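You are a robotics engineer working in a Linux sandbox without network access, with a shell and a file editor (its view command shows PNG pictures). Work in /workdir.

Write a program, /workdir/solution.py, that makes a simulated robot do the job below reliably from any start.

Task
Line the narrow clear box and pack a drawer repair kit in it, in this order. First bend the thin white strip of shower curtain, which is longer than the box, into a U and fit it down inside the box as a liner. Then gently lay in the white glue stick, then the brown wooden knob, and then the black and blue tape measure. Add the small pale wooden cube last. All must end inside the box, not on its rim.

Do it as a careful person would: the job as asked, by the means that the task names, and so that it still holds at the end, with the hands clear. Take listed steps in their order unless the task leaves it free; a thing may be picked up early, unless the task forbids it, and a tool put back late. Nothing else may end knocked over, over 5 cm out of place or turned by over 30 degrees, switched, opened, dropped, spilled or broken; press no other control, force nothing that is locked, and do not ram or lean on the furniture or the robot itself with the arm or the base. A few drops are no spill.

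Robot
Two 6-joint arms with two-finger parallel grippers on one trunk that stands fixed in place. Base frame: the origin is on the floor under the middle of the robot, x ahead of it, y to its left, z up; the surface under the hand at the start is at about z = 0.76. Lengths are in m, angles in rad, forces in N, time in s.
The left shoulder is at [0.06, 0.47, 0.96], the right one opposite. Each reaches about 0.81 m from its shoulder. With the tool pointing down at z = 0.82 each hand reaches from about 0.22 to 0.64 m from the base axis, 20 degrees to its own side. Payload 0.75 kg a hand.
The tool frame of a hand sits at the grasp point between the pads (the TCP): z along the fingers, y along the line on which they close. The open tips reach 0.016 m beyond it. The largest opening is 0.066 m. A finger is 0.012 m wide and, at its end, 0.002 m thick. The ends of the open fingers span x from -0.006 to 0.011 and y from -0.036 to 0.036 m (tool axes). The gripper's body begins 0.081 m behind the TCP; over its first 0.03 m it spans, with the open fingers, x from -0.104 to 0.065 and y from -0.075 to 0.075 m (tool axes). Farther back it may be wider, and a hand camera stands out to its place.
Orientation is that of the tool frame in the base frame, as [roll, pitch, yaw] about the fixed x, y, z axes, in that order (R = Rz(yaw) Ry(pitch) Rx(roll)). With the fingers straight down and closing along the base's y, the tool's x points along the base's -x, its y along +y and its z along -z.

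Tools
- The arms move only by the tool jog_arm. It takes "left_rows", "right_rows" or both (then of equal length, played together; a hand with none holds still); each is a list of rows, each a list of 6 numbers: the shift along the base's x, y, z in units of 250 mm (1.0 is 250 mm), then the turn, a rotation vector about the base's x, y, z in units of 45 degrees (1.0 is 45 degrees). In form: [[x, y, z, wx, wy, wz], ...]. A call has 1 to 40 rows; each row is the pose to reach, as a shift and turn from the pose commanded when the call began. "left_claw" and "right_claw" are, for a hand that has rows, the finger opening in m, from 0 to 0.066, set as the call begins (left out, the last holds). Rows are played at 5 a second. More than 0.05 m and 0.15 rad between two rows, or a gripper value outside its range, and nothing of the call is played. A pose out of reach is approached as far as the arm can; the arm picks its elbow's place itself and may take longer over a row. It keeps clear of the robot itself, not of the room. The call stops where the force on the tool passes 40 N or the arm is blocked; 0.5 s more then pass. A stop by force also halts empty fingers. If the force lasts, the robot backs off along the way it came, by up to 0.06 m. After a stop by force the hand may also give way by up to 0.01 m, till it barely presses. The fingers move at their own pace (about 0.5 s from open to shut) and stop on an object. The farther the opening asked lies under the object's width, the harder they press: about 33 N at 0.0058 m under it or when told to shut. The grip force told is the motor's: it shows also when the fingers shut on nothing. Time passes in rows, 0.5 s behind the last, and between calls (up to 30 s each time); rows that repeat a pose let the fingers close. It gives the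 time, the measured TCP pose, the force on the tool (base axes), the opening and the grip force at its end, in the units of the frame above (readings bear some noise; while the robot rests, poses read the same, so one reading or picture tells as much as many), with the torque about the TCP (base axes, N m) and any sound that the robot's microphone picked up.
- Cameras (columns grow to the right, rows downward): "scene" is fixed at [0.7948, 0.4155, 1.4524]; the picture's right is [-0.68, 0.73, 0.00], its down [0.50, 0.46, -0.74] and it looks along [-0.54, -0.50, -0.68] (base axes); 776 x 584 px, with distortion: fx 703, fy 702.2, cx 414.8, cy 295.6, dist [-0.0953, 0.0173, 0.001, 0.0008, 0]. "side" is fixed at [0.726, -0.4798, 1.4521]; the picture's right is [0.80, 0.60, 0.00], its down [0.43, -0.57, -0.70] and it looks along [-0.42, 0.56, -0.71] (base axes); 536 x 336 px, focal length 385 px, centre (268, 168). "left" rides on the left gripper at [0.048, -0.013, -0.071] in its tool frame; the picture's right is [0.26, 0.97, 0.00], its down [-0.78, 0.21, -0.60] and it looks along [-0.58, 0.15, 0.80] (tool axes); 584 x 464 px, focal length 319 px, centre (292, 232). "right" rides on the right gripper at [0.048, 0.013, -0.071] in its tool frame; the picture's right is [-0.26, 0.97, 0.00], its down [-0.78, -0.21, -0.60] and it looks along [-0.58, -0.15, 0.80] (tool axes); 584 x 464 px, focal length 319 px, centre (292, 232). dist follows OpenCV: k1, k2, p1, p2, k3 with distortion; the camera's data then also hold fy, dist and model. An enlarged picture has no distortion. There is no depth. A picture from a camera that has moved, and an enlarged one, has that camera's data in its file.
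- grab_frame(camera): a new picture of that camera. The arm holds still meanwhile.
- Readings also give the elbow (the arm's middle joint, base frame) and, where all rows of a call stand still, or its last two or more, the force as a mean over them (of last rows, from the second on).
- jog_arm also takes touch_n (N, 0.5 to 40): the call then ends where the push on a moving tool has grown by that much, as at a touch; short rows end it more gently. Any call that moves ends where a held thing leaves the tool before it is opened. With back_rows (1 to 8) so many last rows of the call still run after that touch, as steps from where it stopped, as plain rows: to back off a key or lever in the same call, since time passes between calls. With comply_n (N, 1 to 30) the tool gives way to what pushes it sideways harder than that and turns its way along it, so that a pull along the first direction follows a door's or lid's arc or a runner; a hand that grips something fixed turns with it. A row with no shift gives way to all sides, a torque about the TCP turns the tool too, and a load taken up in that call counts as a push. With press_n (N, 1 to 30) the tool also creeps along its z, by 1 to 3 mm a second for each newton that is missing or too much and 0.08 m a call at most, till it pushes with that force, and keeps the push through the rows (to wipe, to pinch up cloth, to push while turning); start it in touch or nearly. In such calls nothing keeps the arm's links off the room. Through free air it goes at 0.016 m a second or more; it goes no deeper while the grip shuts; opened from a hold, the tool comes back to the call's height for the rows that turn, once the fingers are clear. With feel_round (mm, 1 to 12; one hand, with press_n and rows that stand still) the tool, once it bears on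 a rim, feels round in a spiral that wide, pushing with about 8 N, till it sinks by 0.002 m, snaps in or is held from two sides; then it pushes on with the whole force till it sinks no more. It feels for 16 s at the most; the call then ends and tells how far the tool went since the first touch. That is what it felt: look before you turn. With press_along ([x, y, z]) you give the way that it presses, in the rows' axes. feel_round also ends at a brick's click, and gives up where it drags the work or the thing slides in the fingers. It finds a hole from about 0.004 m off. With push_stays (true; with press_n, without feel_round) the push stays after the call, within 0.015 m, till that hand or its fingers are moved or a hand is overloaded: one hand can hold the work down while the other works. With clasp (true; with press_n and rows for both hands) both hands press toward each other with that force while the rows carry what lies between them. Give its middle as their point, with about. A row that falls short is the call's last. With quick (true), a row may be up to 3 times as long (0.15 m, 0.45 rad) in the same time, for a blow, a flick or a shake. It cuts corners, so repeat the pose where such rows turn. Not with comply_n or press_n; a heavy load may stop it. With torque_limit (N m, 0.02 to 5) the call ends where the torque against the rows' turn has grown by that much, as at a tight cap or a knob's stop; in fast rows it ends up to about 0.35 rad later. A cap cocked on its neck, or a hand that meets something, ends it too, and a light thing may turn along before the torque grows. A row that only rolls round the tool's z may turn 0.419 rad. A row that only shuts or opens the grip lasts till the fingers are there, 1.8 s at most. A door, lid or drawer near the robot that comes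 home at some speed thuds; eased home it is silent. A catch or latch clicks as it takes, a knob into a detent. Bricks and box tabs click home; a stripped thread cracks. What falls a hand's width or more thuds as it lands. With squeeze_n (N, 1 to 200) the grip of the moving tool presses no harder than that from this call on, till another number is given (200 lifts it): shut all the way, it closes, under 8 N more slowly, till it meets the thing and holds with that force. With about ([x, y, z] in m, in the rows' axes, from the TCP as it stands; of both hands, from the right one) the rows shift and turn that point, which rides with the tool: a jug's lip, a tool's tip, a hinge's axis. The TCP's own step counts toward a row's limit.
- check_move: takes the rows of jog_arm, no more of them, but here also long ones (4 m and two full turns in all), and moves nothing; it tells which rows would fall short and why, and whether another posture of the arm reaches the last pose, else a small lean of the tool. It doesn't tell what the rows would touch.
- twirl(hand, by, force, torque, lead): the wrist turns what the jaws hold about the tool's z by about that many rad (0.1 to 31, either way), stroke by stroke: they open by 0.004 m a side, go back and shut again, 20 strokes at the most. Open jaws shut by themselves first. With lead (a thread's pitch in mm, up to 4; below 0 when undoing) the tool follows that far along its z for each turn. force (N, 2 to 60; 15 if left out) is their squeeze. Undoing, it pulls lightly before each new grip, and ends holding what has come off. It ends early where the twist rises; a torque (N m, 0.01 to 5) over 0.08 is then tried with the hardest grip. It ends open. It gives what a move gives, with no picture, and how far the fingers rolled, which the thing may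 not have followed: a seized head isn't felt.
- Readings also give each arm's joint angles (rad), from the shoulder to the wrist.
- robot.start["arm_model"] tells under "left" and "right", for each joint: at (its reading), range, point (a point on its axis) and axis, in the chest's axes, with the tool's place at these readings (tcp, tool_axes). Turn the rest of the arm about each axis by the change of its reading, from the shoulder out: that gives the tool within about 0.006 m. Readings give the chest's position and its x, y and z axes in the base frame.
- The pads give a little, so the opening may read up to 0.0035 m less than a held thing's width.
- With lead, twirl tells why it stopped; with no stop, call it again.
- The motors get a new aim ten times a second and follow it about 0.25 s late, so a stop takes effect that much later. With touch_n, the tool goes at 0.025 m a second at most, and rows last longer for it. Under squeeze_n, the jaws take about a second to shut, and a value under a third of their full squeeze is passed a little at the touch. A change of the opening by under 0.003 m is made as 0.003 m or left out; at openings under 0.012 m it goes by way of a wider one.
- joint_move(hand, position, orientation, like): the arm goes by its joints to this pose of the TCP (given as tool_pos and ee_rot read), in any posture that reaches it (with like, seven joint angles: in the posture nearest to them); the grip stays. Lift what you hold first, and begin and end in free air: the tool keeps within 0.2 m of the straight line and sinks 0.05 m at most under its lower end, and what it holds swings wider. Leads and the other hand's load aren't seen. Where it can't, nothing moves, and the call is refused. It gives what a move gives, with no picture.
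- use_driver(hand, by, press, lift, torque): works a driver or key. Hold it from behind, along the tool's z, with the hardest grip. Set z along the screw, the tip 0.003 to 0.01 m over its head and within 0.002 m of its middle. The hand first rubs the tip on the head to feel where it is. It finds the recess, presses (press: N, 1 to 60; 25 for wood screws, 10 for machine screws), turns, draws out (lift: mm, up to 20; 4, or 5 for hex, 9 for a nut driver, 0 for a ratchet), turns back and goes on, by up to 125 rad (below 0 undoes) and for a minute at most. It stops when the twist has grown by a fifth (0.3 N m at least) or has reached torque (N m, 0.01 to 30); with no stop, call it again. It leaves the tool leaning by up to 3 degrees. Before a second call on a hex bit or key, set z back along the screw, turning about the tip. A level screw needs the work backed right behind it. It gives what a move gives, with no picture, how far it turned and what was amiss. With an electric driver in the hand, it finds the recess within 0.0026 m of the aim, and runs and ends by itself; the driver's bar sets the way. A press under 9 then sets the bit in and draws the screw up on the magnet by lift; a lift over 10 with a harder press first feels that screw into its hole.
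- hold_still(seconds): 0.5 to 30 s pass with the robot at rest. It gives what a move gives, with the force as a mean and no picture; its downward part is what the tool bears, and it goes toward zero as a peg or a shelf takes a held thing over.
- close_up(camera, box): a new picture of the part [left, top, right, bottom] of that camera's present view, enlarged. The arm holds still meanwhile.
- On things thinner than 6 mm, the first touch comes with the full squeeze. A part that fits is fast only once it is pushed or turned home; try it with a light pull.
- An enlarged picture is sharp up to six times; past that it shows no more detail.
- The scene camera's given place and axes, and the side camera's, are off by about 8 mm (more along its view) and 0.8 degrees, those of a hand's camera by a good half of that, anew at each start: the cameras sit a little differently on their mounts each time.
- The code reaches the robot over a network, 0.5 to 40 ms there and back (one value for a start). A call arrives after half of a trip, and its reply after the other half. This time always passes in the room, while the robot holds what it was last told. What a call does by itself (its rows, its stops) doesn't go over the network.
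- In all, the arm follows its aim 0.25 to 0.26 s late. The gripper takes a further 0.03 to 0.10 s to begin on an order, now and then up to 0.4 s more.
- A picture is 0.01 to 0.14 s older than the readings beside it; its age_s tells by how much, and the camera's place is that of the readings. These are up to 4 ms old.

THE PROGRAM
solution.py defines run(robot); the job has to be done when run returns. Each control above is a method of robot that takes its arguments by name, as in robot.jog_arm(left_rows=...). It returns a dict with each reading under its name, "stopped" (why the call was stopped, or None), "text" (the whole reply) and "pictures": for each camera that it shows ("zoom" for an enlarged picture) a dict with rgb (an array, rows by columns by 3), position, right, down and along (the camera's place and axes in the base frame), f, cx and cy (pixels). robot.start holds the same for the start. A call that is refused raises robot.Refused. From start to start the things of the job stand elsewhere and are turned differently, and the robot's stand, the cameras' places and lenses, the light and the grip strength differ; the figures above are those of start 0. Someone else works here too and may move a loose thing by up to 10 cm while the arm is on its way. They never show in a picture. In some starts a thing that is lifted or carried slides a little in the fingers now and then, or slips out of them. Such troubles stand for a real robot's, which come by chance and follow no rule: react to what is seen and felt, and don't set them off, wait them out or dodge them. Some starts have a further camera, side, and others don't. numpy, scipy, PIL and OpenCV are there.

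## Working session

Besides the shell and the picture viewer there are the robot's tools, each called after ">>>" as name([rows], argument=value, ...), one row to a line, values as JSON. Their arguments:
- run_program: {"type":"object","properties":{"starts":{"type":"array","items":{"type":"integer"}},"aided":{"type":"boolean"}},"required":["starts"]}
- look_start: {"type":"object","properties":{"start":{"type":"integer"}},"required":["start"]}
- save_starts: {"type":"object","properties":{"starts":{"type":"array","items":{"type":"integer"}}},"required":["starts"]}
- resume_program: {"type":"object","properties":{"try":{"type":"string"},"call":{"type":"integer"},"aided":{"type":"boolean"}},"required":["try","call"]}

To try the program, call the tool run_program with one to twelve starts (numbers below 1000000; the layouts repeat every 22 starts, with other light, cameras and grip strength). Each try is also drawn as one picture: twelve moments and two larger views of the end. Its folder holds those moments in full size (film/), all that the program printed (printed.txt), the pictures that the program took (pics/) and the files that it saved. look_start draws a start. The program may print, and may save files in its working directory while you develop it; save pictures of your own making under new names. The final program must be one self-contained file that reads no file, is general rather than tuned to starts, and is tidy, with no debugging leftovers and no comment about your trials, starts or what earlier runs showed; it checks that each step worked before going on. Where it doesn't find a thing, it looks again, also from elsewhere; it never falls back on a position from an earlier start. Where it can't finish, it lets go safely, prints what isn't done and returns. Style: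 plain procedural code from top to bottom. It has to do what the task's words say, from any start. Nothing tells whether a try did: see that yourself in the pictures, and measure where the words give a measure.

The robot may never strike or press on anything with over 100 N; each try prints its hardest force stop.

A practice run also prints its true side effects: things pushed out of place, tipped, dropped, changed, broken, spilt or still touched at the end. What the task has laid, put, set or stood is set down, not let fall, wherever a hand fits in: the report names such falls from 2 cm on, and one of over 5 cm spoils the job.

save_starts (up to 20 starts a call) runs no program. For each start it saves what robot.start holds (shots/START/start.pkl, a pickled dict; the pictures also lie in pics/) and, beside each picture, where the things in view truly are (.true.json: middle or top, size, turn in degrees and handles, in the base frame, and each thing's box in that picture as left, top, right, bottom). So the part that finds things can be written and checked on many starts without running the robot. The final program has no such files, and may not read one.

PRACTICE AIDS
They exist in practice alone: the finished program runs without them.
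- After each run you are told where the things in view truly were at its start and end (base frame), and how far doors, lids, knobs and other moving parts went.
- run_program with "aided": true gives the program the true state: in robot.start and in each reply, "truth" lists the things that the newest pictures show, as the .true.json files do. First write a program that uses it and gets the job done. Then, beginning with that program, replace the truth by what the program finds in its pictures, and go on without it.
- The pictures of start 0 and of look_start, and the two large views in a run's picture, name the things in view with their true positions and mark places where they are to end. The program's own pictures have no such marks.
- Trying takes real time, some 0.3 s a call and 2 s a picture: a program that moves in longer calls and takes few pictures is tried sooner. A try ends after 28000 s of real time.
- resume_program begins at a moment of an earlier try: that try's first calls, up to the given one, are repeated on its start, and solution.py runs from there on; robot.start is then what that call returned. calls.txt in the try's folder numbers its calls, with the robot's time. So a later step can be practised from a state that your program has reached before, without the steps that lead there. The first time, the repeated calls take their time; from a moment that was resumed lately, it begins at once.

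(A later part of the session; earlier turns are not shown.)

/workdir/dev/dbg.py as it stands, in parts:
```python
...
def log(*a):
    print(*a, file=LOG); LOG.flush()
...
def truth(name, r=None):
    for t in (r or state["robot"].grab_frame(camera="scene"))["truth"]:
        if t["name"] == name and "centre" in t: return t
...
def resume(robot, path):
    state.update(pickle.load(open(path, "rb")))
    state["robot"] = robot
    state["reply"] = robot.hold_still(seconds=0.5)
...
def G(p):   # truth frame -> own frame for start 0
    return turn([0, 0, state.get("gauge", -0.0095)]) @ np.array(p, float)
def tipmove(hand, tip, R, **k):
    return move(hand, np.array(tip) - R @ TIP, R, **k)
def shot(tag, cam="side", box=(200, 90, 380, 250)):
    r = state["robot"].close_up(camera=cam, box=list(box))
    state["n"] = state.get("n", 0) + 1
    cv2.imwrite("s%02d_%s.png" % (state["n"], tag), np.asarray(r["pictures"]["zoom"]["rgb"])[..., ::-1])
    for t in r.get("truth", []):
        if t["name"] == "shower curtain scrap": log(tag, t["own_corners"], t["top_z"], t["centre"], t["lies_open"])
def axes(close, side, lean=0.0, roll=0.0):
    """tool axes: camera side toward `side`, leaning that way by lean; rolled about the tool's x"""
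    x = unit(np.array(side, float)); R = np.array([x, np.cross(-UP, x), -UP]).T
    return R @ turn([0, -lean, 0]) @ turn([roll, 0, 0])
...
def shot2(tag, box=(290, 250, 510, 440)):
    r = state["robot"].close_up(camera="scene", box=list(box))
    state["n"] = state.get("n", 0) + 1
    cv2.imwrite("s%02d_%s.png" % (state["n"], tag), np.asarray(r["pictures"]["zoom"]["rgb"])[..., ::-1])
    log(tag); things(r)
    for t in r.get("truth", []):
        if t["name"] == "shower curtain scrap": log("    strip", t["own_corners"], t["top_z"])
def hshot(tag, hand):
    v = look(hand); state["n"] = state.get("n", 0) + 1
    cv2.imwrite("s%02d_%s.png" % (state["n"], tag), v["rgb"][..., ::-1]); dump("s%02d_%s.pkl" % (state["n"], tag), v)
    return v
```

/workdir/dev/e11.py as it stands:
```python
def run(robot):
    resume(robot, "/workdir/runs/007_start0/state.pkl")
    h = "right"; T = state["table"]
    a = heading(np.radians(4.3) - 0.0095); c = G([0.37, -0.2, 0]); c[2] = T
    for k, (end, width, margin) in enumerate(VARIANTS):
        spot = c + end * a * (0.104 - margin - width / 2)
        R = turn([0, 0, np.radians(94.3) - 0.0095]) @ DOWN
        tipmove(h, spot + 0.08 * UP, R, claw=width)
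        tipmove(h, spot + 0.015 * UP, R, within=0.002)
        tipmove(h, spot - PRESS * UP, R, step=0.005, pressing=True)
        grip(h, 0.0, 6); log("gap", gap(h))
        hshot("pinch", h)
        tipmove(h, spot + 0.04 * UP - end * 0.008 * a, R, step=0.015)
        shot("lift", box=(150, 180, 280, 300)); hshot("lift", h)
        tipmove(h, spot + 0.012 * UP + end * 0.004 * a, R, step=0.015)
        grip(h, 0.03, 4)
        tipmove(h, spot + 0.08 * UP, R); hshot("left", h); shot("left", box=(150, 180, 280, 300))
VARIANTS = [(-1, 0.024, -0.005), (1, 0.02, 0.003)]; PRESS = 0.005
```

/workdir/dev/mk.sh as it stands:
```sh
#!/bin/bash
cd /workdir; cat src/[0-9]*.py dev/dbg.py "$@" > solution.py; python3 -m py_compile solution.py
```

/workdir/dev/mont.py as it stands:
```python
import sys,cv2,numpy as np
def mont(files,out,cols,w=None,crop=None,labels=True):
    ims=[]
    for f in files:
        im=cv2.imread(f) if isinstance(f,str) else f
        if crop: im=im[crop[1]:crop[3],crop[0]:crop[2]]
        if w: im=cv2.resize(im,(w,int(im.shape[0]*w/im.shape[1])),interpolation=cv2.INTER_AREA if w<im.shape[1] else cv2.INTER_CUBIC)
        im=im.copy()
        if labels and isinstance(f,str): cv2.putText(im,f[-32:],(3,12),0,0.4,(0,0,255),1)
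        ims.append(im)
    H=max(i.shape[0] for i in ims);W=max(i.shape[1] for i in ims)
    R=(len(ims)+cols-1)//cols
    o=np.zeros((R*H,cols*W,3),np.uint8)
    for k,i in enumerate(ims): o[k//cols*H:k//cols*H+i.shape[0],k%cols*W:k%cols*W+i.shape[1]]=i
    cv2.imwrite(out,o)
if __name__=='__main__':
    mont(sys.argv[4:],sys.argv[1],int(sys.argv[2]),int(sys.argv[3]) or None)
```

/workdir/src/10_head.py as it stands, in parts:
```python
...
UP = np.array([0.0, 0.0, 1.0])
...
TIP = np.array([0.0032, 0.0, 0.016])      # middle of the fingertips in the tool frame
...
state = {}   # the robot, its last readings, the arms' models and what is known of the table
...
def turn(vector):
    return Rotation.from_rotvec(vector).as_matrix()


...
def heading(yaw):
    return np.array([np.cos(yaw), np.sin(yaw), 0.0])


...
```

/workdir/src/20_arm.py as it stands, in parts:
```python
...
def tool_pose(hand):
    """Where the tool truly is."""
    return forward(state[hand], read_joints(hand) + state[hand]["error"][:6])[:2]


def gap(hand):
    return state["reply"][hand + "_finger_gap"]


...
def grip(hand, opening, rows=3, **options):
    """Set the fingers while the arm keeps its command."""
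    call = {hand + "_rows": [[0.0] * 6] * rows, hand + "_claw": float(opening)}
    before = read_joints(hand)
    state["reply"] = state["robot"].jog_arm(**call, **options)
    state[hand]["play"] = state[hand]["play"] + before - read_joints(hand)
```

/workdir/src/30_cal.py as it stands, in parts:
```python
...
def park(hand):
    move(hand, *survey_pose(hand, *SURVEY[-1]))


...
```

>>> resume_program(try="007_start0", call=73, aided=true)

```text
start 0: the program ran to its end; ended at 102 s after 35 calls; force stops 0; side effects: none; picture: runs/013_start0/film.png
truly, at the start (base frame, m): shower curtain scrap middle [0.37, -0.2, 0.761], its own corners [[0.264, -0.178, 0.76], [0.268, -0.238, 0.76], [0.476, -0.222, 0.76], [0.472, -0.162, 0.76]], 100% lying open; ring box top [0.4, 0.0, 0.764], turned -90.0 degrees; glue stick middle [0.28, 0.0, 0.774], turned 0.0 degrees; old wooden knob middle [0.42, 0.259, 0.773], turned -31.0 degrees; tape measure middle [0.333, 0.239, 0.793], turned -162.0 degrees; wooden block middle [0.459, -0.262, 0.772], turned -40.0 degrees; ring box middle [0.4, 0.0, 0.79], turned -90.0 degrees; trial board middle [0.28, 0.0, 0.764], turned -90.0 degrees; gem cluster middle [0.524, -0.178, 0.763], turned -15.0 degrees; gem cluster middle [0.552, -0.116, 0.763], turned -70.0 degrees; clear gem middle [0.528, 0.063, 0.767], turned -137.0 degrees; clear gem middle [0.549, 0.047, 0.767], turned -8.0 degrees; gem cluster middle [0.537, -0.337, 0.763], turned 40.0 degrees; clear gem middle [0.536, 0.088, 0.767], turned 155.0 degrees; white dish middle [0.555, 0.075, 0.773], turned -90.0 degrees; clear gem middle [0.557, 0.071, 0.767], turned -133.0 degrees
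truly, at the end (base frame, m): shower curtain scrap middle [0.364, -0.201, 0.762], its own corners [[0.26, -0.18, 0.764], [0.27, -0.227, 0.779], [0.47, -0.225, 0.76], [0.466, -0.165, 0.76]], 100% lying open; ring box top [0.4, 0.0, 0.764], turned -90.0 degrees; glue stick middle [0.28, 0.0, 0.774], turned 0.0 degrees; old wooden knob middle [0.42, 0.259, 0.773], turned -31.0 degrees; tape measure middle [0.333, 0.239, 0.793], turned -162.0 degrees; wooden block middle [0.459, -0.262, 0.772], turned -40.0 degrees; ring box middle [0.4, 0.0, 0.79], turned -90.0 degrees; gem cluster middle [0.524, -0.178, 0.763], turned -15.0 degrees; gem cluster middle [0.552, -0.116, 0.763], turned -70.0 degrees; gem cluster middle [0.537, -0.337, 0.763], turned 40.0 degrees; gem cluster middle [0.562, -0.395, 0.763], turned -82.0 degrees; clear gem middle [0.549, 0.047, 0.767], turned -8.0 degrees; clear gem middle [0.528, 0.063, 0.767], turned -137.0 degrees; trial board middle [0.28, 0.0, 0.764], turned -90.0 degrees; clear gem middle [0.557, 0.071, 0.767], turned -133.0 degrees; white dish middle [0.555, 0.075, 0.773], turned -90.0 degrees
```

```bash
cd /workdir/runs/013_start0; cut -c1-170 log.txt; python3 ../../dev/mont.py /tmp/m.png 5 380 s[0-9]*.png
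```

```text
move right [ 0.2711 -0.2067  0.8554] err [-5.1 -5.1 -3.6] [-0.1  0.9  0.3] F [1.5, 1.0, 6.3] gap 0.0241 t 72.7 None {'claw': 0.024}
move right [ 0.2711 -0.2067  0.7904] err [0.3 0.2 0.7] [ 0.3 -0.   0. ] F [2.8, 3.0, 5.6] gap 0.0241 t 73.9 None {'within': 0.002}
move right [ 0.2711 -0.2067  0.7704] err [0.4 0.7 4.8] [ 0.3 -0.5 -0. ] F [-2.3, -2.8, 17.0] gap 0.0238 t 75.4 None {'step': 0.005, 'pressing': True}
gap 0.0014
move right [ 0.2791 -0.2061  0.8154] err [-0.4  0.5 -1. ] [ 0.1 -0.4 -0.1] F [-2.1, -2.1, -10.3] gap 0.0014 t 79.6 None {'step': 0.015}
lift [[0.269, -0.18, 0.8], [0.279, -0.221, 0.818], [0.462, -0.225, 0.76], [0.458, -0.165, 0.76]] 0.818 [0.36, -0.202, 0.771] 0.91
move right [ 0.2671 -0.2069  0.7874] err [0.6 0.2 0.8] [-0.2  0.1 -0.1] F [2.6, 2.2, 5.5] gap 0.0014 t 81.8 None {'step': 0.015}
move right [ 0.2711 -0.2067  0.8554] err [ 1.1  1.4 -2.7] [ 0.1  0.4 -0.1] F [-1.2, 0.0, -9.2] gap 0.0304 t 84.5 None {}
left [[0.25, -0.182, 0.765], [0.259, -0.228, 0.779], [0.46, -0.226, 0.76], [0.455, -0.166, 0.76]] 0.779 [0.354, -0.203, 0.762] 1.0
move right [ 0.4587 -0.1944  0.8554] err [-4.1 -3.7 -6.2] [-0.2  0.6 -0.1] F [-15.4, -10.4, 0.0] gap 0.0203 t 87.6 None {'claw': 0.02}
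move right [ 0.4587 -0.1944  0.7904] err [-1.1 -0.1 -0.3] [-0.4  0.2  0.1] F [-3.3, -2.4, -8.2] gap 0.0203 t 90.0 None {'within': 0.002}
move right [ 0.4587 -0.1944  0.7704] err [1.3 0.5 4.4] [ 0.2 -0.4  0.2] F [0.1, 0.6, 11.5] gap 0.0206 t 91.3 None {'step': 0.005, 'pressing': True}
gap 0.0
move right [ 0.4507 -0.1949  0.8154] err [3.4 1.3 1.1] [ 0.5 -0.5 -0.2] F [15.4, 11.5, -5.8] gap 0.0 t 95.5 None {'step': 0.015}
lift [[0.26, -0.18, 0.764], [0.27, -0.227, 0.779], [0.47, -0.225, 0.76], [0.466, -0.165, 0.761]] 0.779 [0.364, -0.201, 0.762] 1.0
move right [ 0.4627 -0.1941  0.7874] err [-2.8 -1.1 -2. ] [-0.3  0.5  0.3] F [-13.8, -8.8, 4.2] gap 0.0 t 97.7 None {'step': 0.015}
move right [ 0.4587 -0.1944  0.8554] err [ 3.   2.1 -0.2] [-0.1 -0.2 -0.2] F [-2.5, -1.4, -8.1] gap 0.0301 t 100.4 None {}
left [[0.26, -0.18, 0.764], [0.27, -0.227, 0.779], [0.47, -0.225, 0.76], [0.466, -0.165, 0.76]] 0.779 [0.364, -0.201, 0.762] 1.0
```

View /tmp/m.png

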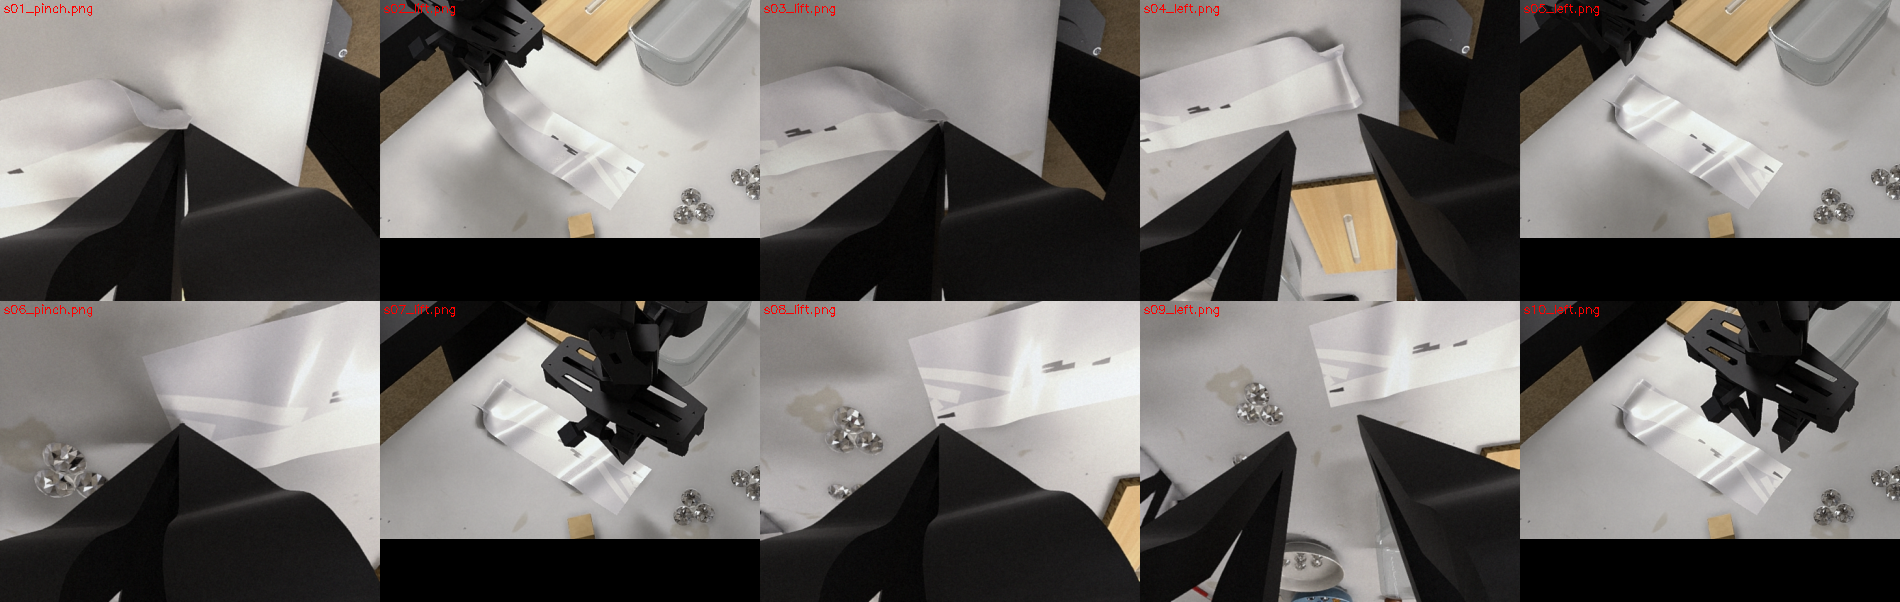

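```bash
cd /workdir; python3 - <<'EOF'
s=open('dev/e11.py').read()
s=s.replace("        spot = c + end * a * (0.104 - margin - width / 2)\n","""        oc = np.array([t for t in robot.grab_frame(camera="side")["truth"] if t["name"] == "shower curtain scrap"][0]["own_corners"])
        e = G((oc[:2] if end < 0 else oc[2:]).mean(0)); e[2] = T
        spot = e - end * a * (margin + width / 2)
""").replace("VARIANTS = [(-1, 0.024, -0.005), (1, 0.02, 0.003)]","VARIANTS = [(-1, 0.024, 0.028), (1, 0.022, 0.014)]")
s=s.replace("""        tipmove(h, spot + 0.04 * UP - end * 0.008 * a, R, step=0.015)
""","""        tipmove(h, spot + 0.06 * UP - end * 0.015 * a, R, step=0.015)
""")
s=s.replace("""hshot("left", h); shot("left", box=(150, 180, 280, 300))""","""hshot("left", h); park(h); shot("left", box=(150, 205, 270, 300))""")
open('dev/e11.py','w').write(s)
EOF
dev/mk.sh dev/e11.py
```

```text
(no output)
```

>>> resume_program(try="007_start0", call=73, aided=true)

```text
start 0: the program ran to its end; ended at 114 s after 37 calls; force stops 0; side effects: none; picture: runs/014_start0/film.png
truly, at the start (base frame, m): shower curtain scrap middle [0.37, -0.2, 0.761], its own corners [[0.264, -0.178, 0.76], [0.268, -0.238, 0.76], [0.476, -0.222, 0.76], [0.472, -0.162, 0.76]], 100% lying open; ring box top [0.4, 0.0, 0.764], turned -90.0 degrees; glue stick middle [0.28, 0.0, 0.774], turned 0.0 degrees; old wooden knob middle [0.42, 0.259, 0.773], turned -31.0 degrees; tape measure middle [0.333, 0.239, 0.793], turned -162.0 degrees; wooden block middle [0.459, -0.262, 0.772], turned -40.0 degrees; ring box middle [0.4, 0.0, 0.79], turned -90.0 degrees; trial board middle [0.28, 0.0, 0.764], turned -90.0 degrees; gem cluster middle [0.524, -0.178, 0.763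], turned -15.0 degrees; gem cluster middle [0.552, -0.116, 0.763], turned -70.0 degrees; clear gem middle [0.528, 0.063, 0.767], turned -137.0 degrees; clear gem middle [0.549, 0.047, 0.767], turned -8.0 degrees; gem cluster middle [0.537, -0.337, 0.763], turned 40.0 degrees; clear gem middle [0.536, 0.088, 0.767], turned 155.0 degrees; white dish middle [0.555, 0.075, 0.773], turned -90.0 degrees; clear gem middle [0.557, 0.071, 0.767], turned -133.0 degrees
truly, at the end (base frame, m): shower curtain scrap middle [0.377, -0.198, 0.762], its own corners [[0.292, -0.156, 0.76], [0.28, -0.215, 0.76], [0.471, -0.236, 0.76], [0.471, -0.18, 0.761]], 93% lying open; ring box top [0.4, 0.0, 0.764], turned -90.0 degrees; glue stick middle [0.28, 0.0, 0.774], turned 0.0 degrees; old wooden knob middle [0.42, 0.259, 0.773], turned -31.0 degrees; tape measure middle [0.333, 0.239, 0.793], turned -162.0 degrees; wooden block middle [0.459, -0.262, 0.772], turned -40.0 degrees; ring box middle [0.4, 0.0, 0.79], turned -90.0 degrees; gem cluster middle [0.537, -0.337, 0.763], turned 40.0 degrees; green dish middle [0.555, 0.375, 0.773], turned -90.0 degrees; orange gem middle [0.53, 0.242, 0.767], turned 91.0 degrees; black gem middle [0.532, 0.205, 0.767], turned 67.0 degrees; gem cluster middle [0.562, -0.395, 0.763], turned -82.0 degrees; black gem middle [0.552, 0.231, 0.767], turned -136.0 degrees; blue gem middle [0.563, 0.252, 0.767], turned -90.0 degrees; blue dish middle [0.555, 0.225, 0.773], turned -90.0 degrees; gem cluster middle [0.524, -0.178, 0.763], turned -15.0 degrees
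```

```bash
cd /workdir/runs/014_start0; grep -v ^move log.txt | cut -c1-170; python3 ../../dev/mont.py /tmp/m.png 5 380 s[0-9]*.png
```

```text
gap 0.001
lift [[0.314, -0.166, 0.804], [0.293, -0.221, 0.796], [0.455, -0.236, 0.76], [0.457, -0.176, 0.76]] 0.833 [0.367, -0.203, 0.783] 0.79
left [[0.273, -0.172, 0.76], [0.266, -0.232, 0.76], [0.464, -0.238, 0.76], [0.465, -0.178, 0.76]] 0.775 [0.362, -0.206, 0.761] 0.97
gap 0.0018
lift [[0.308, -0.161, 0.76], [0.299, -0.22, 0.76], [0.446, -0.236, 0.814], [0.442, -0.184, 0.806]] 0.83 [0.382, -0.201, 0.782] 0.7
left [[0.292, -0.156, 0.76], [0.28, -0.215, 0.76], [0.471, -0.236, 0.76], [0.471, -0.18, 0.761]] 0.774 [0.377, -0.198, 0.762] 0.93
```

View /tmp/m.png

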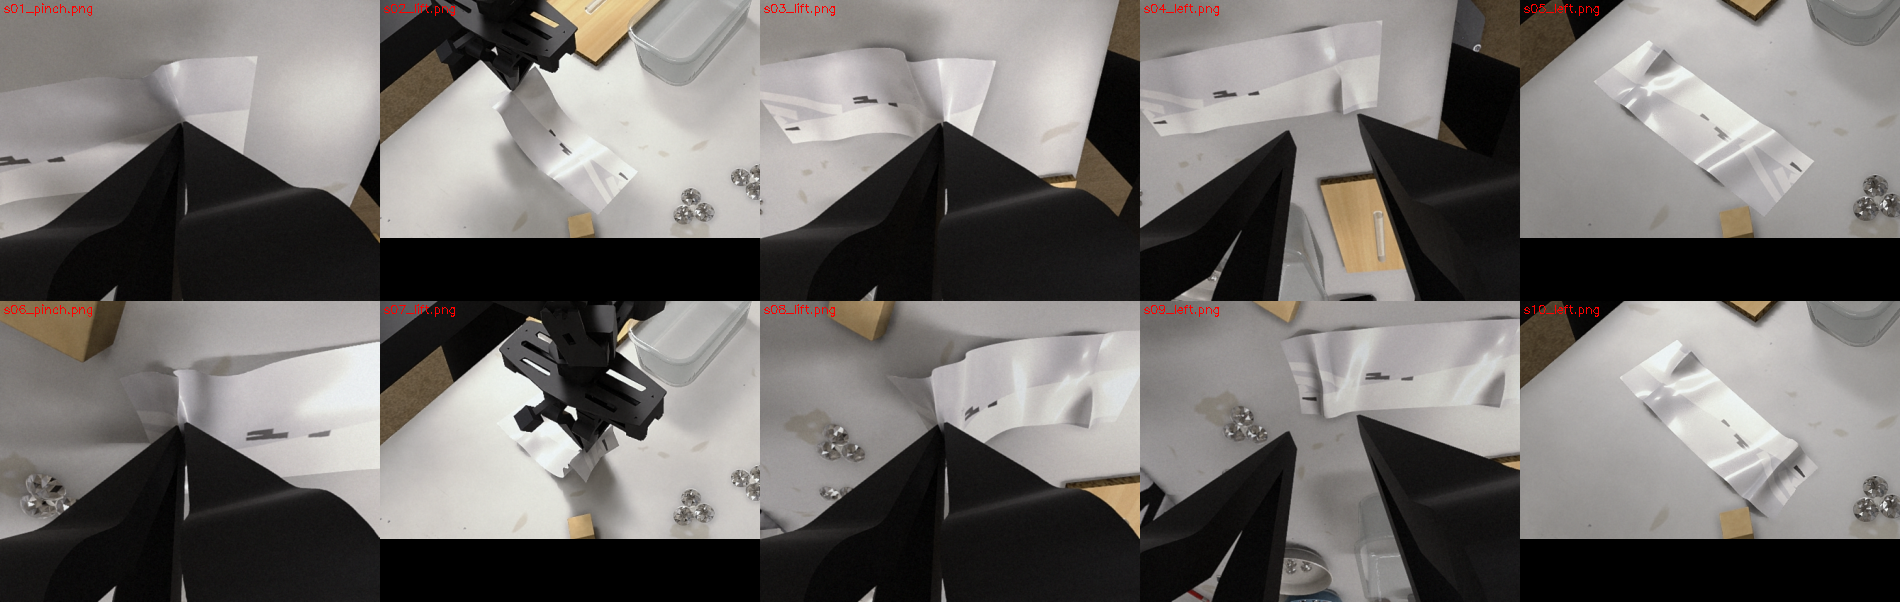

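```bash
cd /workdir; cat > dev/e12.py <<'EOF'
def run(robot):
    resume(robot, "/workdir/runs/007_start0/state.pkl")
    h = "right"; T = state["table"]
    a = heading(np.radians(4.3) - 0.0095); c = G([0.37, -0.2, 0]); c[2] = T
    spot = c - a * (0.104 - MARGIN - WIDTH / 2)
    R = axes(None, np.cross(UP, a), LEAN)
    low = 0.005 * np.sin(LEAN)
    tipmove(h, spot + 0.08 * UP, R, claw=WIDTH)
    tipmove(h, spot + 0.015 * UP, R, within=0.002)
    tipmove(h, spot + (low - 0.005) * UP, R, step=0.005, pressing=True)
    grip(h, 0.0, 6); log("gap", gap(h))
    hshot("pinch", h)
    tipmove(h, spot + 0.06 * UP + 0.02 * a, R, step=0.015)
    tipmove(h, spot + 0.27 * UP + 0.1 * a, R, step=0.02)
    shot("hang", box=(130, 80, 350, 300)); hshot("hang", h)
    B = G([0.4, 0, 0]); B[2] = T; u = heading(np.pi / 2 - 0.0095); n = np.cross(u, UP)
    R0 = axes(None, -n, LEAN)
    def at(y, z, tilt, **k):
        return tipmove(h, B + y * u + z * UP, turn(n * np.radians(tilt)) @ R0, **k)
    at(0.09, 0.27, 60, step=0.02); shot("over")
    at(0.09, 0.21, 60, step=0.01); 
    for y, z, t in ((0.05, 0.17, 50), (0.02, 0.13, 35), (-0.01, 0.09, 25), (-0.04, 0.06, 15), (-0.052, 0.04, 5)):
        at(y, z, t, step=0.008); shot("y%d" % (y * 1000), "scene", (290, 200, 530, 450))
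    grip(h, 0.012, 4); shot2("open")
    at(-0.05, 0.12, 5, step=0.008); park(h); shot("up", box=(230, 140, 330, 230)); shot2("up")
WIDTH, MARGIN, LEAN = 0.03, 0.006, 0.35
EOF
dev/mk.sh dev/e12.py
```

```text
(no output)
```

>>> resume_program(try="007_start0", call=73, aided=true)

```text
start 0: the program ran to its end; ended at 110 s after 31 calls; force stops 0; side effects: none; picture: runs/015_start0/film.png
truly, at the start (base frame, m): shower curtain scrap middle [0.37, -0.2, 0.761], its own corners [[0.264, -0.178, 0.76], [0.268, -0.238, 0.76], [0.476, -0.222, 0.76], [0.472, -0.162, 0.76]], 100% lying open; ring box top [0.4, 0.0, 0.764], turned -90.0 degrees; glue stick middle [0.28, 0.0, 0.774], turned 0.0 degrees; old wooden knob middle [0.42, 0.259, 0.773], turned -31.0 degrees; tape measure middle [0.333, 0.239, 0.793], turned -162.0 degrees; wooden block middle [0.459, -0.262, 0.772], turned -40.0 degrees; ring box middle [0.4, 0.0, 0.79], turned -90.0 degrees; trial board middle [0.28, 0.0, 0.764], turned -90.0 degrees; gem cluster middle [0.524, -0.178, 0.763], turned -15.0 degrees; gem cluster middle [0.552, -0.116, 0.763], turned -70.0 degrees; clear gem middle [0.528, 0.063, 0.767], turned -137.0 degrees; clear gem middle [0.549, 0.047, 0.767], turned -8.0 degrees; gem cluster middle [0.537, -0.337, 0.763], turned 40.0 degrees; clear gem middle [0.536, 0.088, 0.767], turned 155.0 degrees; white dish middle [0.555, 0.075, 0.773], turned -90.0 degrees; clear gem middle [0.557, 0.071, 0.767], turned -133.0 degrees
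truly, at the end (base frame, m): shower curtain scrap middle [0.398, 0.002, 0.779], its own corners [[0.38, -0.07, 0.802], [0.418, -0.073, 0.802], [0.425, 0.068, 0.821], [0.369, 0.063, 0.824]], 70% lying open; ring box top [0.4, 0.0, 0.764], turned -90.0 degrees; glue stick middle [0.28, 0.0, 0.774], turned 0.0 degrees; old wooden knob middle [0.42, 0.259, 0.773], turned -31.0 degrees; tape measure middle [0.333, 0.239, 0.793], turned -162.0 degrees; wooden block middle [0.459, -0.262, 0.772], turned -40.0 degrees; ring box middle [0.4, 0.0, 0.79], turned -90.0 degrees; gem cluster middle [0.537, -0.337, 0.763], turned 40.0 degrees; green dish middle [0.555, 0.375, 0.773], turned -90.0 degrees; orange gem middle [0.53, 0.242, 0.767], turned 91.0 degrees; black gem middle [0.532, 0.205, 0.767], turned 67.0 degrees; gem cluster middle [0.562, -0.395, 0.763], turned -82.0 degrees; black gem middle [0.552, 0.231, 0.767], turned -136.0 degrees; blue gem middle [0.563, 0.252, 0.767], turned -90.0 degrees; blue dish middle [0.555, 0.225, 0.773], turned -90.0 degrees; orange gem middle [0.559, 0.209, 0.767], turned -83.0 degrees
```

```bash
cd /workdir/runs/015_start0; grep -v '^    [gotw]' log.txt | cut -c1-170; python3 ../../dev/mont.py /tmp/m.png 4 470 s[0-9]*.png
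```

```text
move right [ 0.2851 -0.2065  0.8555] err [-4.4 -3.7 -2.1] [-2.3  0.9  0. ] F [-7.4, -12.4, 0.9] gap 0.0301 t 73.5 None {'claw': 0.03}
move right [ 0.2851 -0.2065  0.7905] err [ 1.1 -1.1  0. ] [-0.1  0.1  0. ] F [2.1, 4.0, 5.0] gap 0.0301 t 74.7 None {'within': 0.002}
move right [ 0.2851 -0.2065  0.7722] err [0.3 0.2 4.8] [ 0.1 -0.3 -0.1] F [1.5, 1.1, 16.5] gap 0.0301 t 76.0 None {'step': 0.005, 'pressing': True}
gap 0.0014
move right [ 0.3051 -0.2052  0.8355] err [-1.4  1.   0.2] [ 0.2 -0.3  0.1] F [-2.7, -3.8, -8.2] gap 0.0014 t 82.0 None {'step': 0.015}
move right [ 0.3849 -0.1999  1.0455] err [ 3.2  4.8 -7.1] [-0.3  0.8 -0.4] F [-14.9, -14.6, -8.7] gap 0.0014 t 84.9 None {'step': 0.02}
hang [[0.375, -0.169, 1.015], [0.37, -0.214, 1.017], [0.397, -0.228, 0.849], [0.395, -0.168, 0.847]] 1.031 [0.392, -0.195, 0.949] 0.12
move right [0.3982 0.0723 1.0375] err [  0.9  -0.8 -25.8] [-2.4  0.9  0.3] F [-12.3, -12.6, 0.9] gap 0.0014 t 91.2 None {'step': 0.02}
over [[0.374, 0.091, 0.99], [0.42, 0.084, 0.987], [0.437, 0.111, 0.839], [0.377, 0.113, 0.836]] 1.011 [0.402, 0.103, 0.936] 0.18
move right [0.3982 0.0723 0.9775] err [0.6 0.8 1.7] [ 0.4 -0.1  0.3] F [2.5, 0.3, 2.8] gap 0.0014 t 92.6 None {'step': 0.01}
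move right [0.3979 0.0339 0.9398] err [-0.5 -1.2  8.9] [ 0.9 -0.1 -0.2] F [10.9, 12.2, -5.8] gap 0.0014 t 94.9 None {'step': 0.008}
y50 [[0.374, 0.049, 0.925], [0.418, 0.041, 0.924], [0.436, 0.083, 0.774], [0.377, 0.083, 0.771]] 0.947 [0.401, 0.067, 0.871] 0.23
move right [0.3976 0.007  0.9026] err [-2.6 -1.  -6.1] [-0.6  0.2  0.2] F [-10.2, -13.9, 1.3] gap 0.0014 t 97.5 None {'step': 0.008}
y20 [[0.372, 0.014, 0.87], [0.415, 0.006, 0.871], [0.432, 0.073, 0.76], [0.372, 0.072, 0.76]] 0.891 [0.398, 0.061, 0.83] 0.49
move right [ 0.3973 -0.0206  0.864 ] err [ 0.9 -0.5  2.6] [ 0.3 -0.2  0.1] F [2.3, 2.4, 3.7] gap 0.0014 t 99.3 None {'step': 0.008}
y-10 [[0.376, -0.017, 0.84], [0.42, -0.025, 0.842], [0.431, 0.073, 0.76], [0.371, 0.072, 0.76]] 0.862 [0.4, 0.046, 0.82] 0.59
move right [ 0.3971 -0.0479  0.835 ] err [-1.2 -0.5 -0.2] [0.2 0.5 0.2] F [-6.2, -10.9, 3.0] gap 0.0014 t 101.1 None {'step': 0.008}
y-40 [[0.374, -0.05, 0.809], [0.417, -0.057, 0.812], [0.419, 0.111, 0.787], [0.359, 0.104, 0.785]] 0.829 [0.394, 0.026, 0.81] 0.8
move right [ 0.397  -0.0572  0.8155] err [-0.2 -2.   0.4] [-0.3 -0.   0.3] F [-9.0, -15.4, 2.6] gap 0.0014 t 102.9 None {'step': 0.008}
y-52 [[0.378, -0.067, 0.792], [0.42, -0.069, 0.795], [0.425, 0.068, 0.821], [0.369, 0.063, 0.824]] 0.824 [0.397, 0.003, 0.784] 0.68
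open
    ring box [0.4, 0.0, 0.79] -90.0 0 [0.76, 0.821]
    strip [[0.38, -0.07, 0.802], [0.418, -0.073, 0.802], [0.425, 0.068, 0.821], [0.369, 0.063, 0.824]] 0.824
move right [ 0.397  -0.0552  0.8955] err [1.7 3.5 1.8] [-0.   0.  -0.1] F [0.5, -0.3, -8.9] gap 0.0115 t 106.9 None {'step': 0.008}
move right [ 0.3  -0.36  1.06] err [1.7 3.2 9.3] [ 1.3  0.1 -0.7] F [1.0, 1.2, -8.2] gap 0.0115 t 110.0 None {}
up [[0.38, -0.07, 0.802], [0.418, -0.073, 0.802], [0.425, 0.068, 0.821], [0.369, 0.063, 0.824]] 0.824 [0.398, 0.002, 0.779] 0.7
up
    ring box [0.4, 0.0, 0.79] -90.0 0 [0.76, 0.821]
    strip [[0.38, -0.07, 0.802], [0.418, -0.073, 0.802], [0.425, 0.068, 0.821], [0.369, 0.063, 0.824]] 0.824
```

View /tmp/m.png

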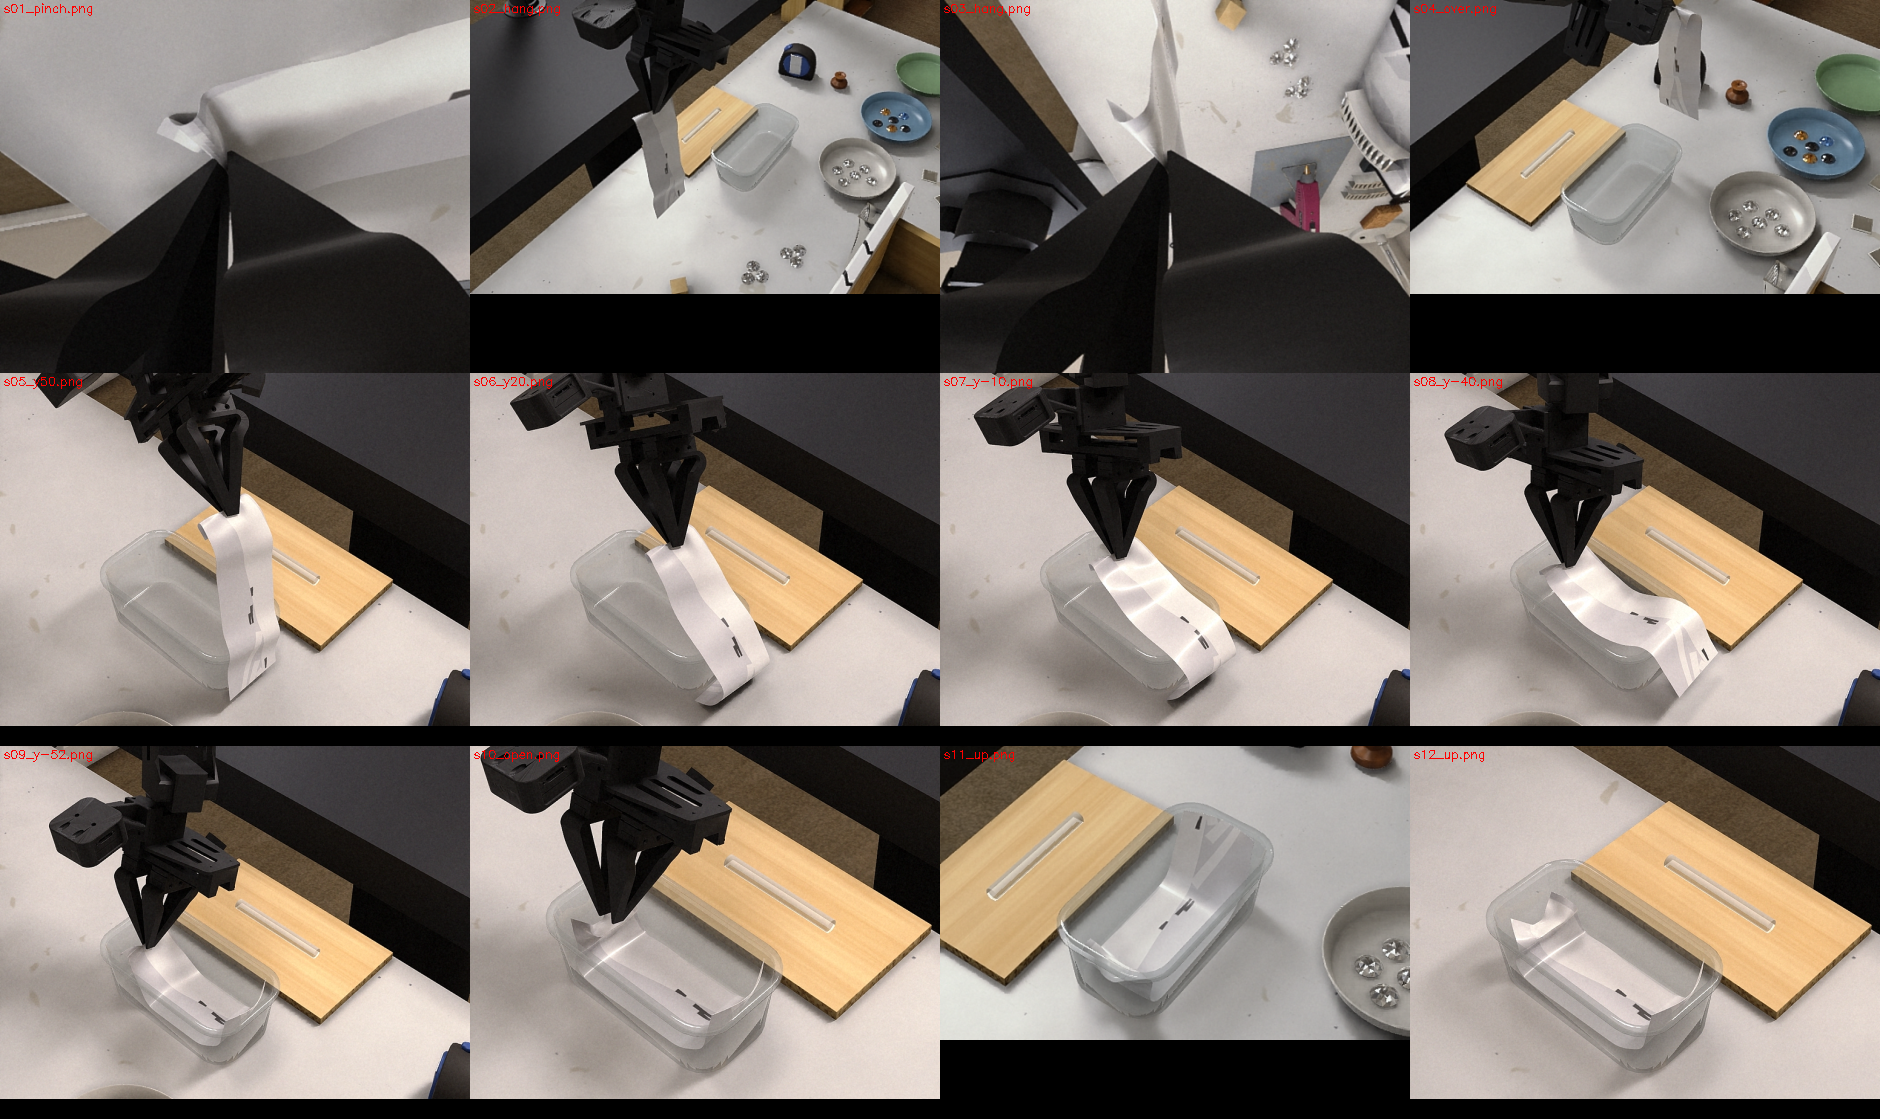

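```bash
cd /workdir; cat > dev/e13.py <<'EOF'
def run(robot):
    resume(robot, "/workdir/runs/007_start0/state.pkl")
    h = "right"; T = state["table"]
    def box():
        t = truth("ring box", robot.close_up(camera="scene", box=[290, 250, 510, 440])); B = G(t["centre"]); B[2] = T
        u = heading(np.radians(t["yaw"] + 180) - 0.0095); return B, u, np.cross(u, UP), t
    B, u, n, t = box()
    R = axes(None, -u, 0.15)
    tipmove(h, B + 0.12 * UP, R, claw=0.0)
    def push(tag, z, a, b):
        B, u, n, t = box()
        tipmove(h, B + z * UP + a[0] * n + a[1] * u, R, within=0.002, step=0.01)
        tipmove(h, B + z * UP + b[0] * n + b[1] * u, R, step=0.003)
        B2, u2, n2, t = box(); p, A = tool_pose(h); d = p + A @ TIP - B2
        log("PUSH", tag, "tip in box", round(d @ n2, 4), round(d @ u2, 4), round(d[2], 4), "box moved", round((B2 - B) @ n, 4), round((B2 - B) @ u, 4), t["yaw"], t["tilt"])
    for z, s in ((0.046, 0.036), (0.026, 0.028), (0.009, 0.02)):
        push("y-side +", z, (0, 0), (s, 0)); push("y-side -", z, (0, 0), (-s, 0))
    push("cam side end", 0.009, (0, -0.02), (0, -0.052)); push("cam side end", 0.03, (0, -0.02), (0, -0.06))
    push("corner", 0.026, (0, -0.038), (-0.022, -0.038))
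    B, u, n, t = box()
    tipmove(h, B + 0.1 * UP, R); R = axes(None, -n, 0.0); tipmove(h, B + 0.1 * UP - 0.02 * u, R)
    for z, s in ((0.009, 0.03), (0.035, 0.036)):
        push("back side", z, (0, -0.0), (s, -0.0)); push("cam side", z, (0, -0.0), (-s, -0.0))
    push("end", 0.035, (0, -0.02), (0, -0.068))
EOF
dev/mk.sh dev/e13.py
```

```text
(no output)
```

>>> resume_program(try="007_start0", call=73, aided=true)

```text
start 0: the program crashed; ended at 133 s after 65 calls; force stops 0; side effects: none; picture: runs/016_start0/film.png
truly, at the start (base frame, m): shower curtain scrap middle [0.37, -0.2, 0.761], its own corners [[0.264, -0.178, 0.76], [0.268, -0.238, 0.76], [0.476, -0.222, 0.76], [0.472, -0.162, 0.76]], 100% lying open; ring box top [0.4, 0.0, 0.764], turned -90.0 degrees; glue stick middle [0.28, 0.0, 0.774], turned 0.0 degrees; old wooden knob middle [0.42, 0.259, 0.773], turned -31.0 degrees; tape measure middle [0.333, 0.239, 0.793], turned -162.0 degrees; wooden block middle [0.459, -0.262, 0.772], turned -40.0 degrees; ring box middle [0.4, 0.0, 0.79], turned -90.0 degrees; trial board middle [0.28, 0.0, 0.764], turned -90.0 degrees; gem cluster middle [0.524, -0.178, 0.763], turned -15.0 degrees; gem cluster middle [0.552, -0.116, 0.763], turned -70.0 degrees; clear gem middle [0.528, 0.063, 0.767], turned -137.0 degrees; clear gem middle [0.549, 0.047, 0.767], turned -8.0 degrees; gem cluster middle [0.537, -0.337, 0.763], turned 40.0 degrees; clear gem middle [0.536, 0.088, 0.767], turned 155.0 degrees; white dish middle [0.555, 0.075, 0.773], turned -90.0 degrees; clear gem middle [0.557, 0.071, 0.767], turned -133.0 degrees
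truly, at the end (base frame, m): shower curtain scrap middle [0.37, -0.2, 0.761], its own corners [[0.264, -0.178, 0.76], [0.268, -0.238, 0.76], [0.476, -0.222, 0.76], [0.472, -0.162, 0.76]], 100% lying open; ring box top [0.405, -0.004, 0.764], turned -89.0 degrees; glue stick middle [0.28, 0.0, 0.774], turned 0.0 degrees; old wooden knob middle [0.42, 0.259, 0.773], turned -31.0 degrees; tape measure middle [0.333, 0.239, 0.793], turned -162.0 degrees; wooden block middle [0.459, -0.262, 0.772], turned -40.0 degrees; ring box middle [0.405, -0.004, 0.79], turned -89.0 degrees; trial board middle [0.28, 0.0, 0.764], turned -90.0 degrees; clear gem middle [0.528, 0.063, 0.767], turned -137.0 degrees; clear gem middle [0.549, 0.047, 0.767], turned -8.0 degrees; clear gem middle [0.536, 0.088, 0.767], turned 155.0 degrees; white dish middle [0.555, 0.075, 0.773], turned -90.0 degrees; clear gem middle [0.557, 0.071, 0.767], turned -133.0 degrees; clear gem middle [0.564, 0.093, 0.767], turned -67.0 degrees; gem cluster middle [0.552, -0.116, 0.763], turned -70.0 degrees; clear gem middle [0.585, 0.077, 0.767], turned -128.0 degrees
Traceback (most recent call last):
  File "solution.py", line 452, in run
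    push("back side", z, (0, -0.0), (s, -0.0)); push("cam side", z, (0, -0.0), (-s, -0.0))
    ~~~~^^^^^^^^^^^^^^^^^^^^^^^^^^^^^^^^^^^^^^
  File "solution.py", line 442, in push
    tipmove(h, B + z * UP + b[0] * n + b[1] * u, R, step=0.003)
    ~~~~~~~^^^^^^^^^^^^^^^^^^^^^^^^^^^^^^^^^^^^^^^^^^^^^^^^^^^^
  File "solution.py", line 404, in tipmove
    return move(hand, np.array(tip) - R @ TIP, R, **k)
  File "solution.py", line 379, in move
    s = _move(hand, p, R, *a, **k)
  File "solution.py", line 170, in move
    stopped = play(hand, line(hand, [(p, R)], step), **options)
                         ~~~~^^^^^^^^^^^^^^^^^^^^^^
  File "solution.py", line 160, in line
    raise Trouble("a place is out of the %s arm's reach" % hand)
<run_path>.Trouble: a place is out of the right arm's reach
```

```bash
cd /workdir/runs/016_start0; grep PUSH log.txt; tail -3 printed.txt
```

```text
PUSH y-side + tip in box 0.0325 -0.0012 0.0447 box moved 0.003 -0.0 -89.0 0
PUSH y-side - tip in box -0.0305 0.0009 0.0476 box moved -0.004 -0.0009 -89.0 0
PUSH y-side + tip in box 0.0246 -0.0 0.0269 box moved 0.002 -0.0 -88.0 0
PUSH y-side - tip in box -0.0213 0.0012 0.0286 box moved -0.0051 -0.0018 -90.0 0
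PUSH y-side + tip in box 0.018 0.0003 0.0085 box moved 0.003 0.0 -88.0 0
PUSH y-side - tip in box -0.0141 0.002 0.0124 box moved -0.002 -0.0009 -89.0 0
PUSH cam side end tip in box 0.0024 -0.0475 0.0117 box moved -0.0 -0.001 -89.0 0
PUSH cam side end tip in box 0.0023 -0.0587 0.0344 box moved 0.0 0.0 -89.0 0
PUSH corner tip in box -0.022 -0.0345 0.0288 box moved 0.0 0.0 -89.0 0
PUSH back side tip in box 0.016 0.0 0.0074 box moved 0.015 0.0007 -89.0 2
PUSH cam side tip in box -0.0223 0.0019 0.0145 box moved -0.007 0.0001 -89.0 0
  File "solution.py", line 160, in line
    raise Trouble("a place is out of the %s arm's reach" % hand)
<run_path>.Trouble: a place is out of the right arm's reach
```

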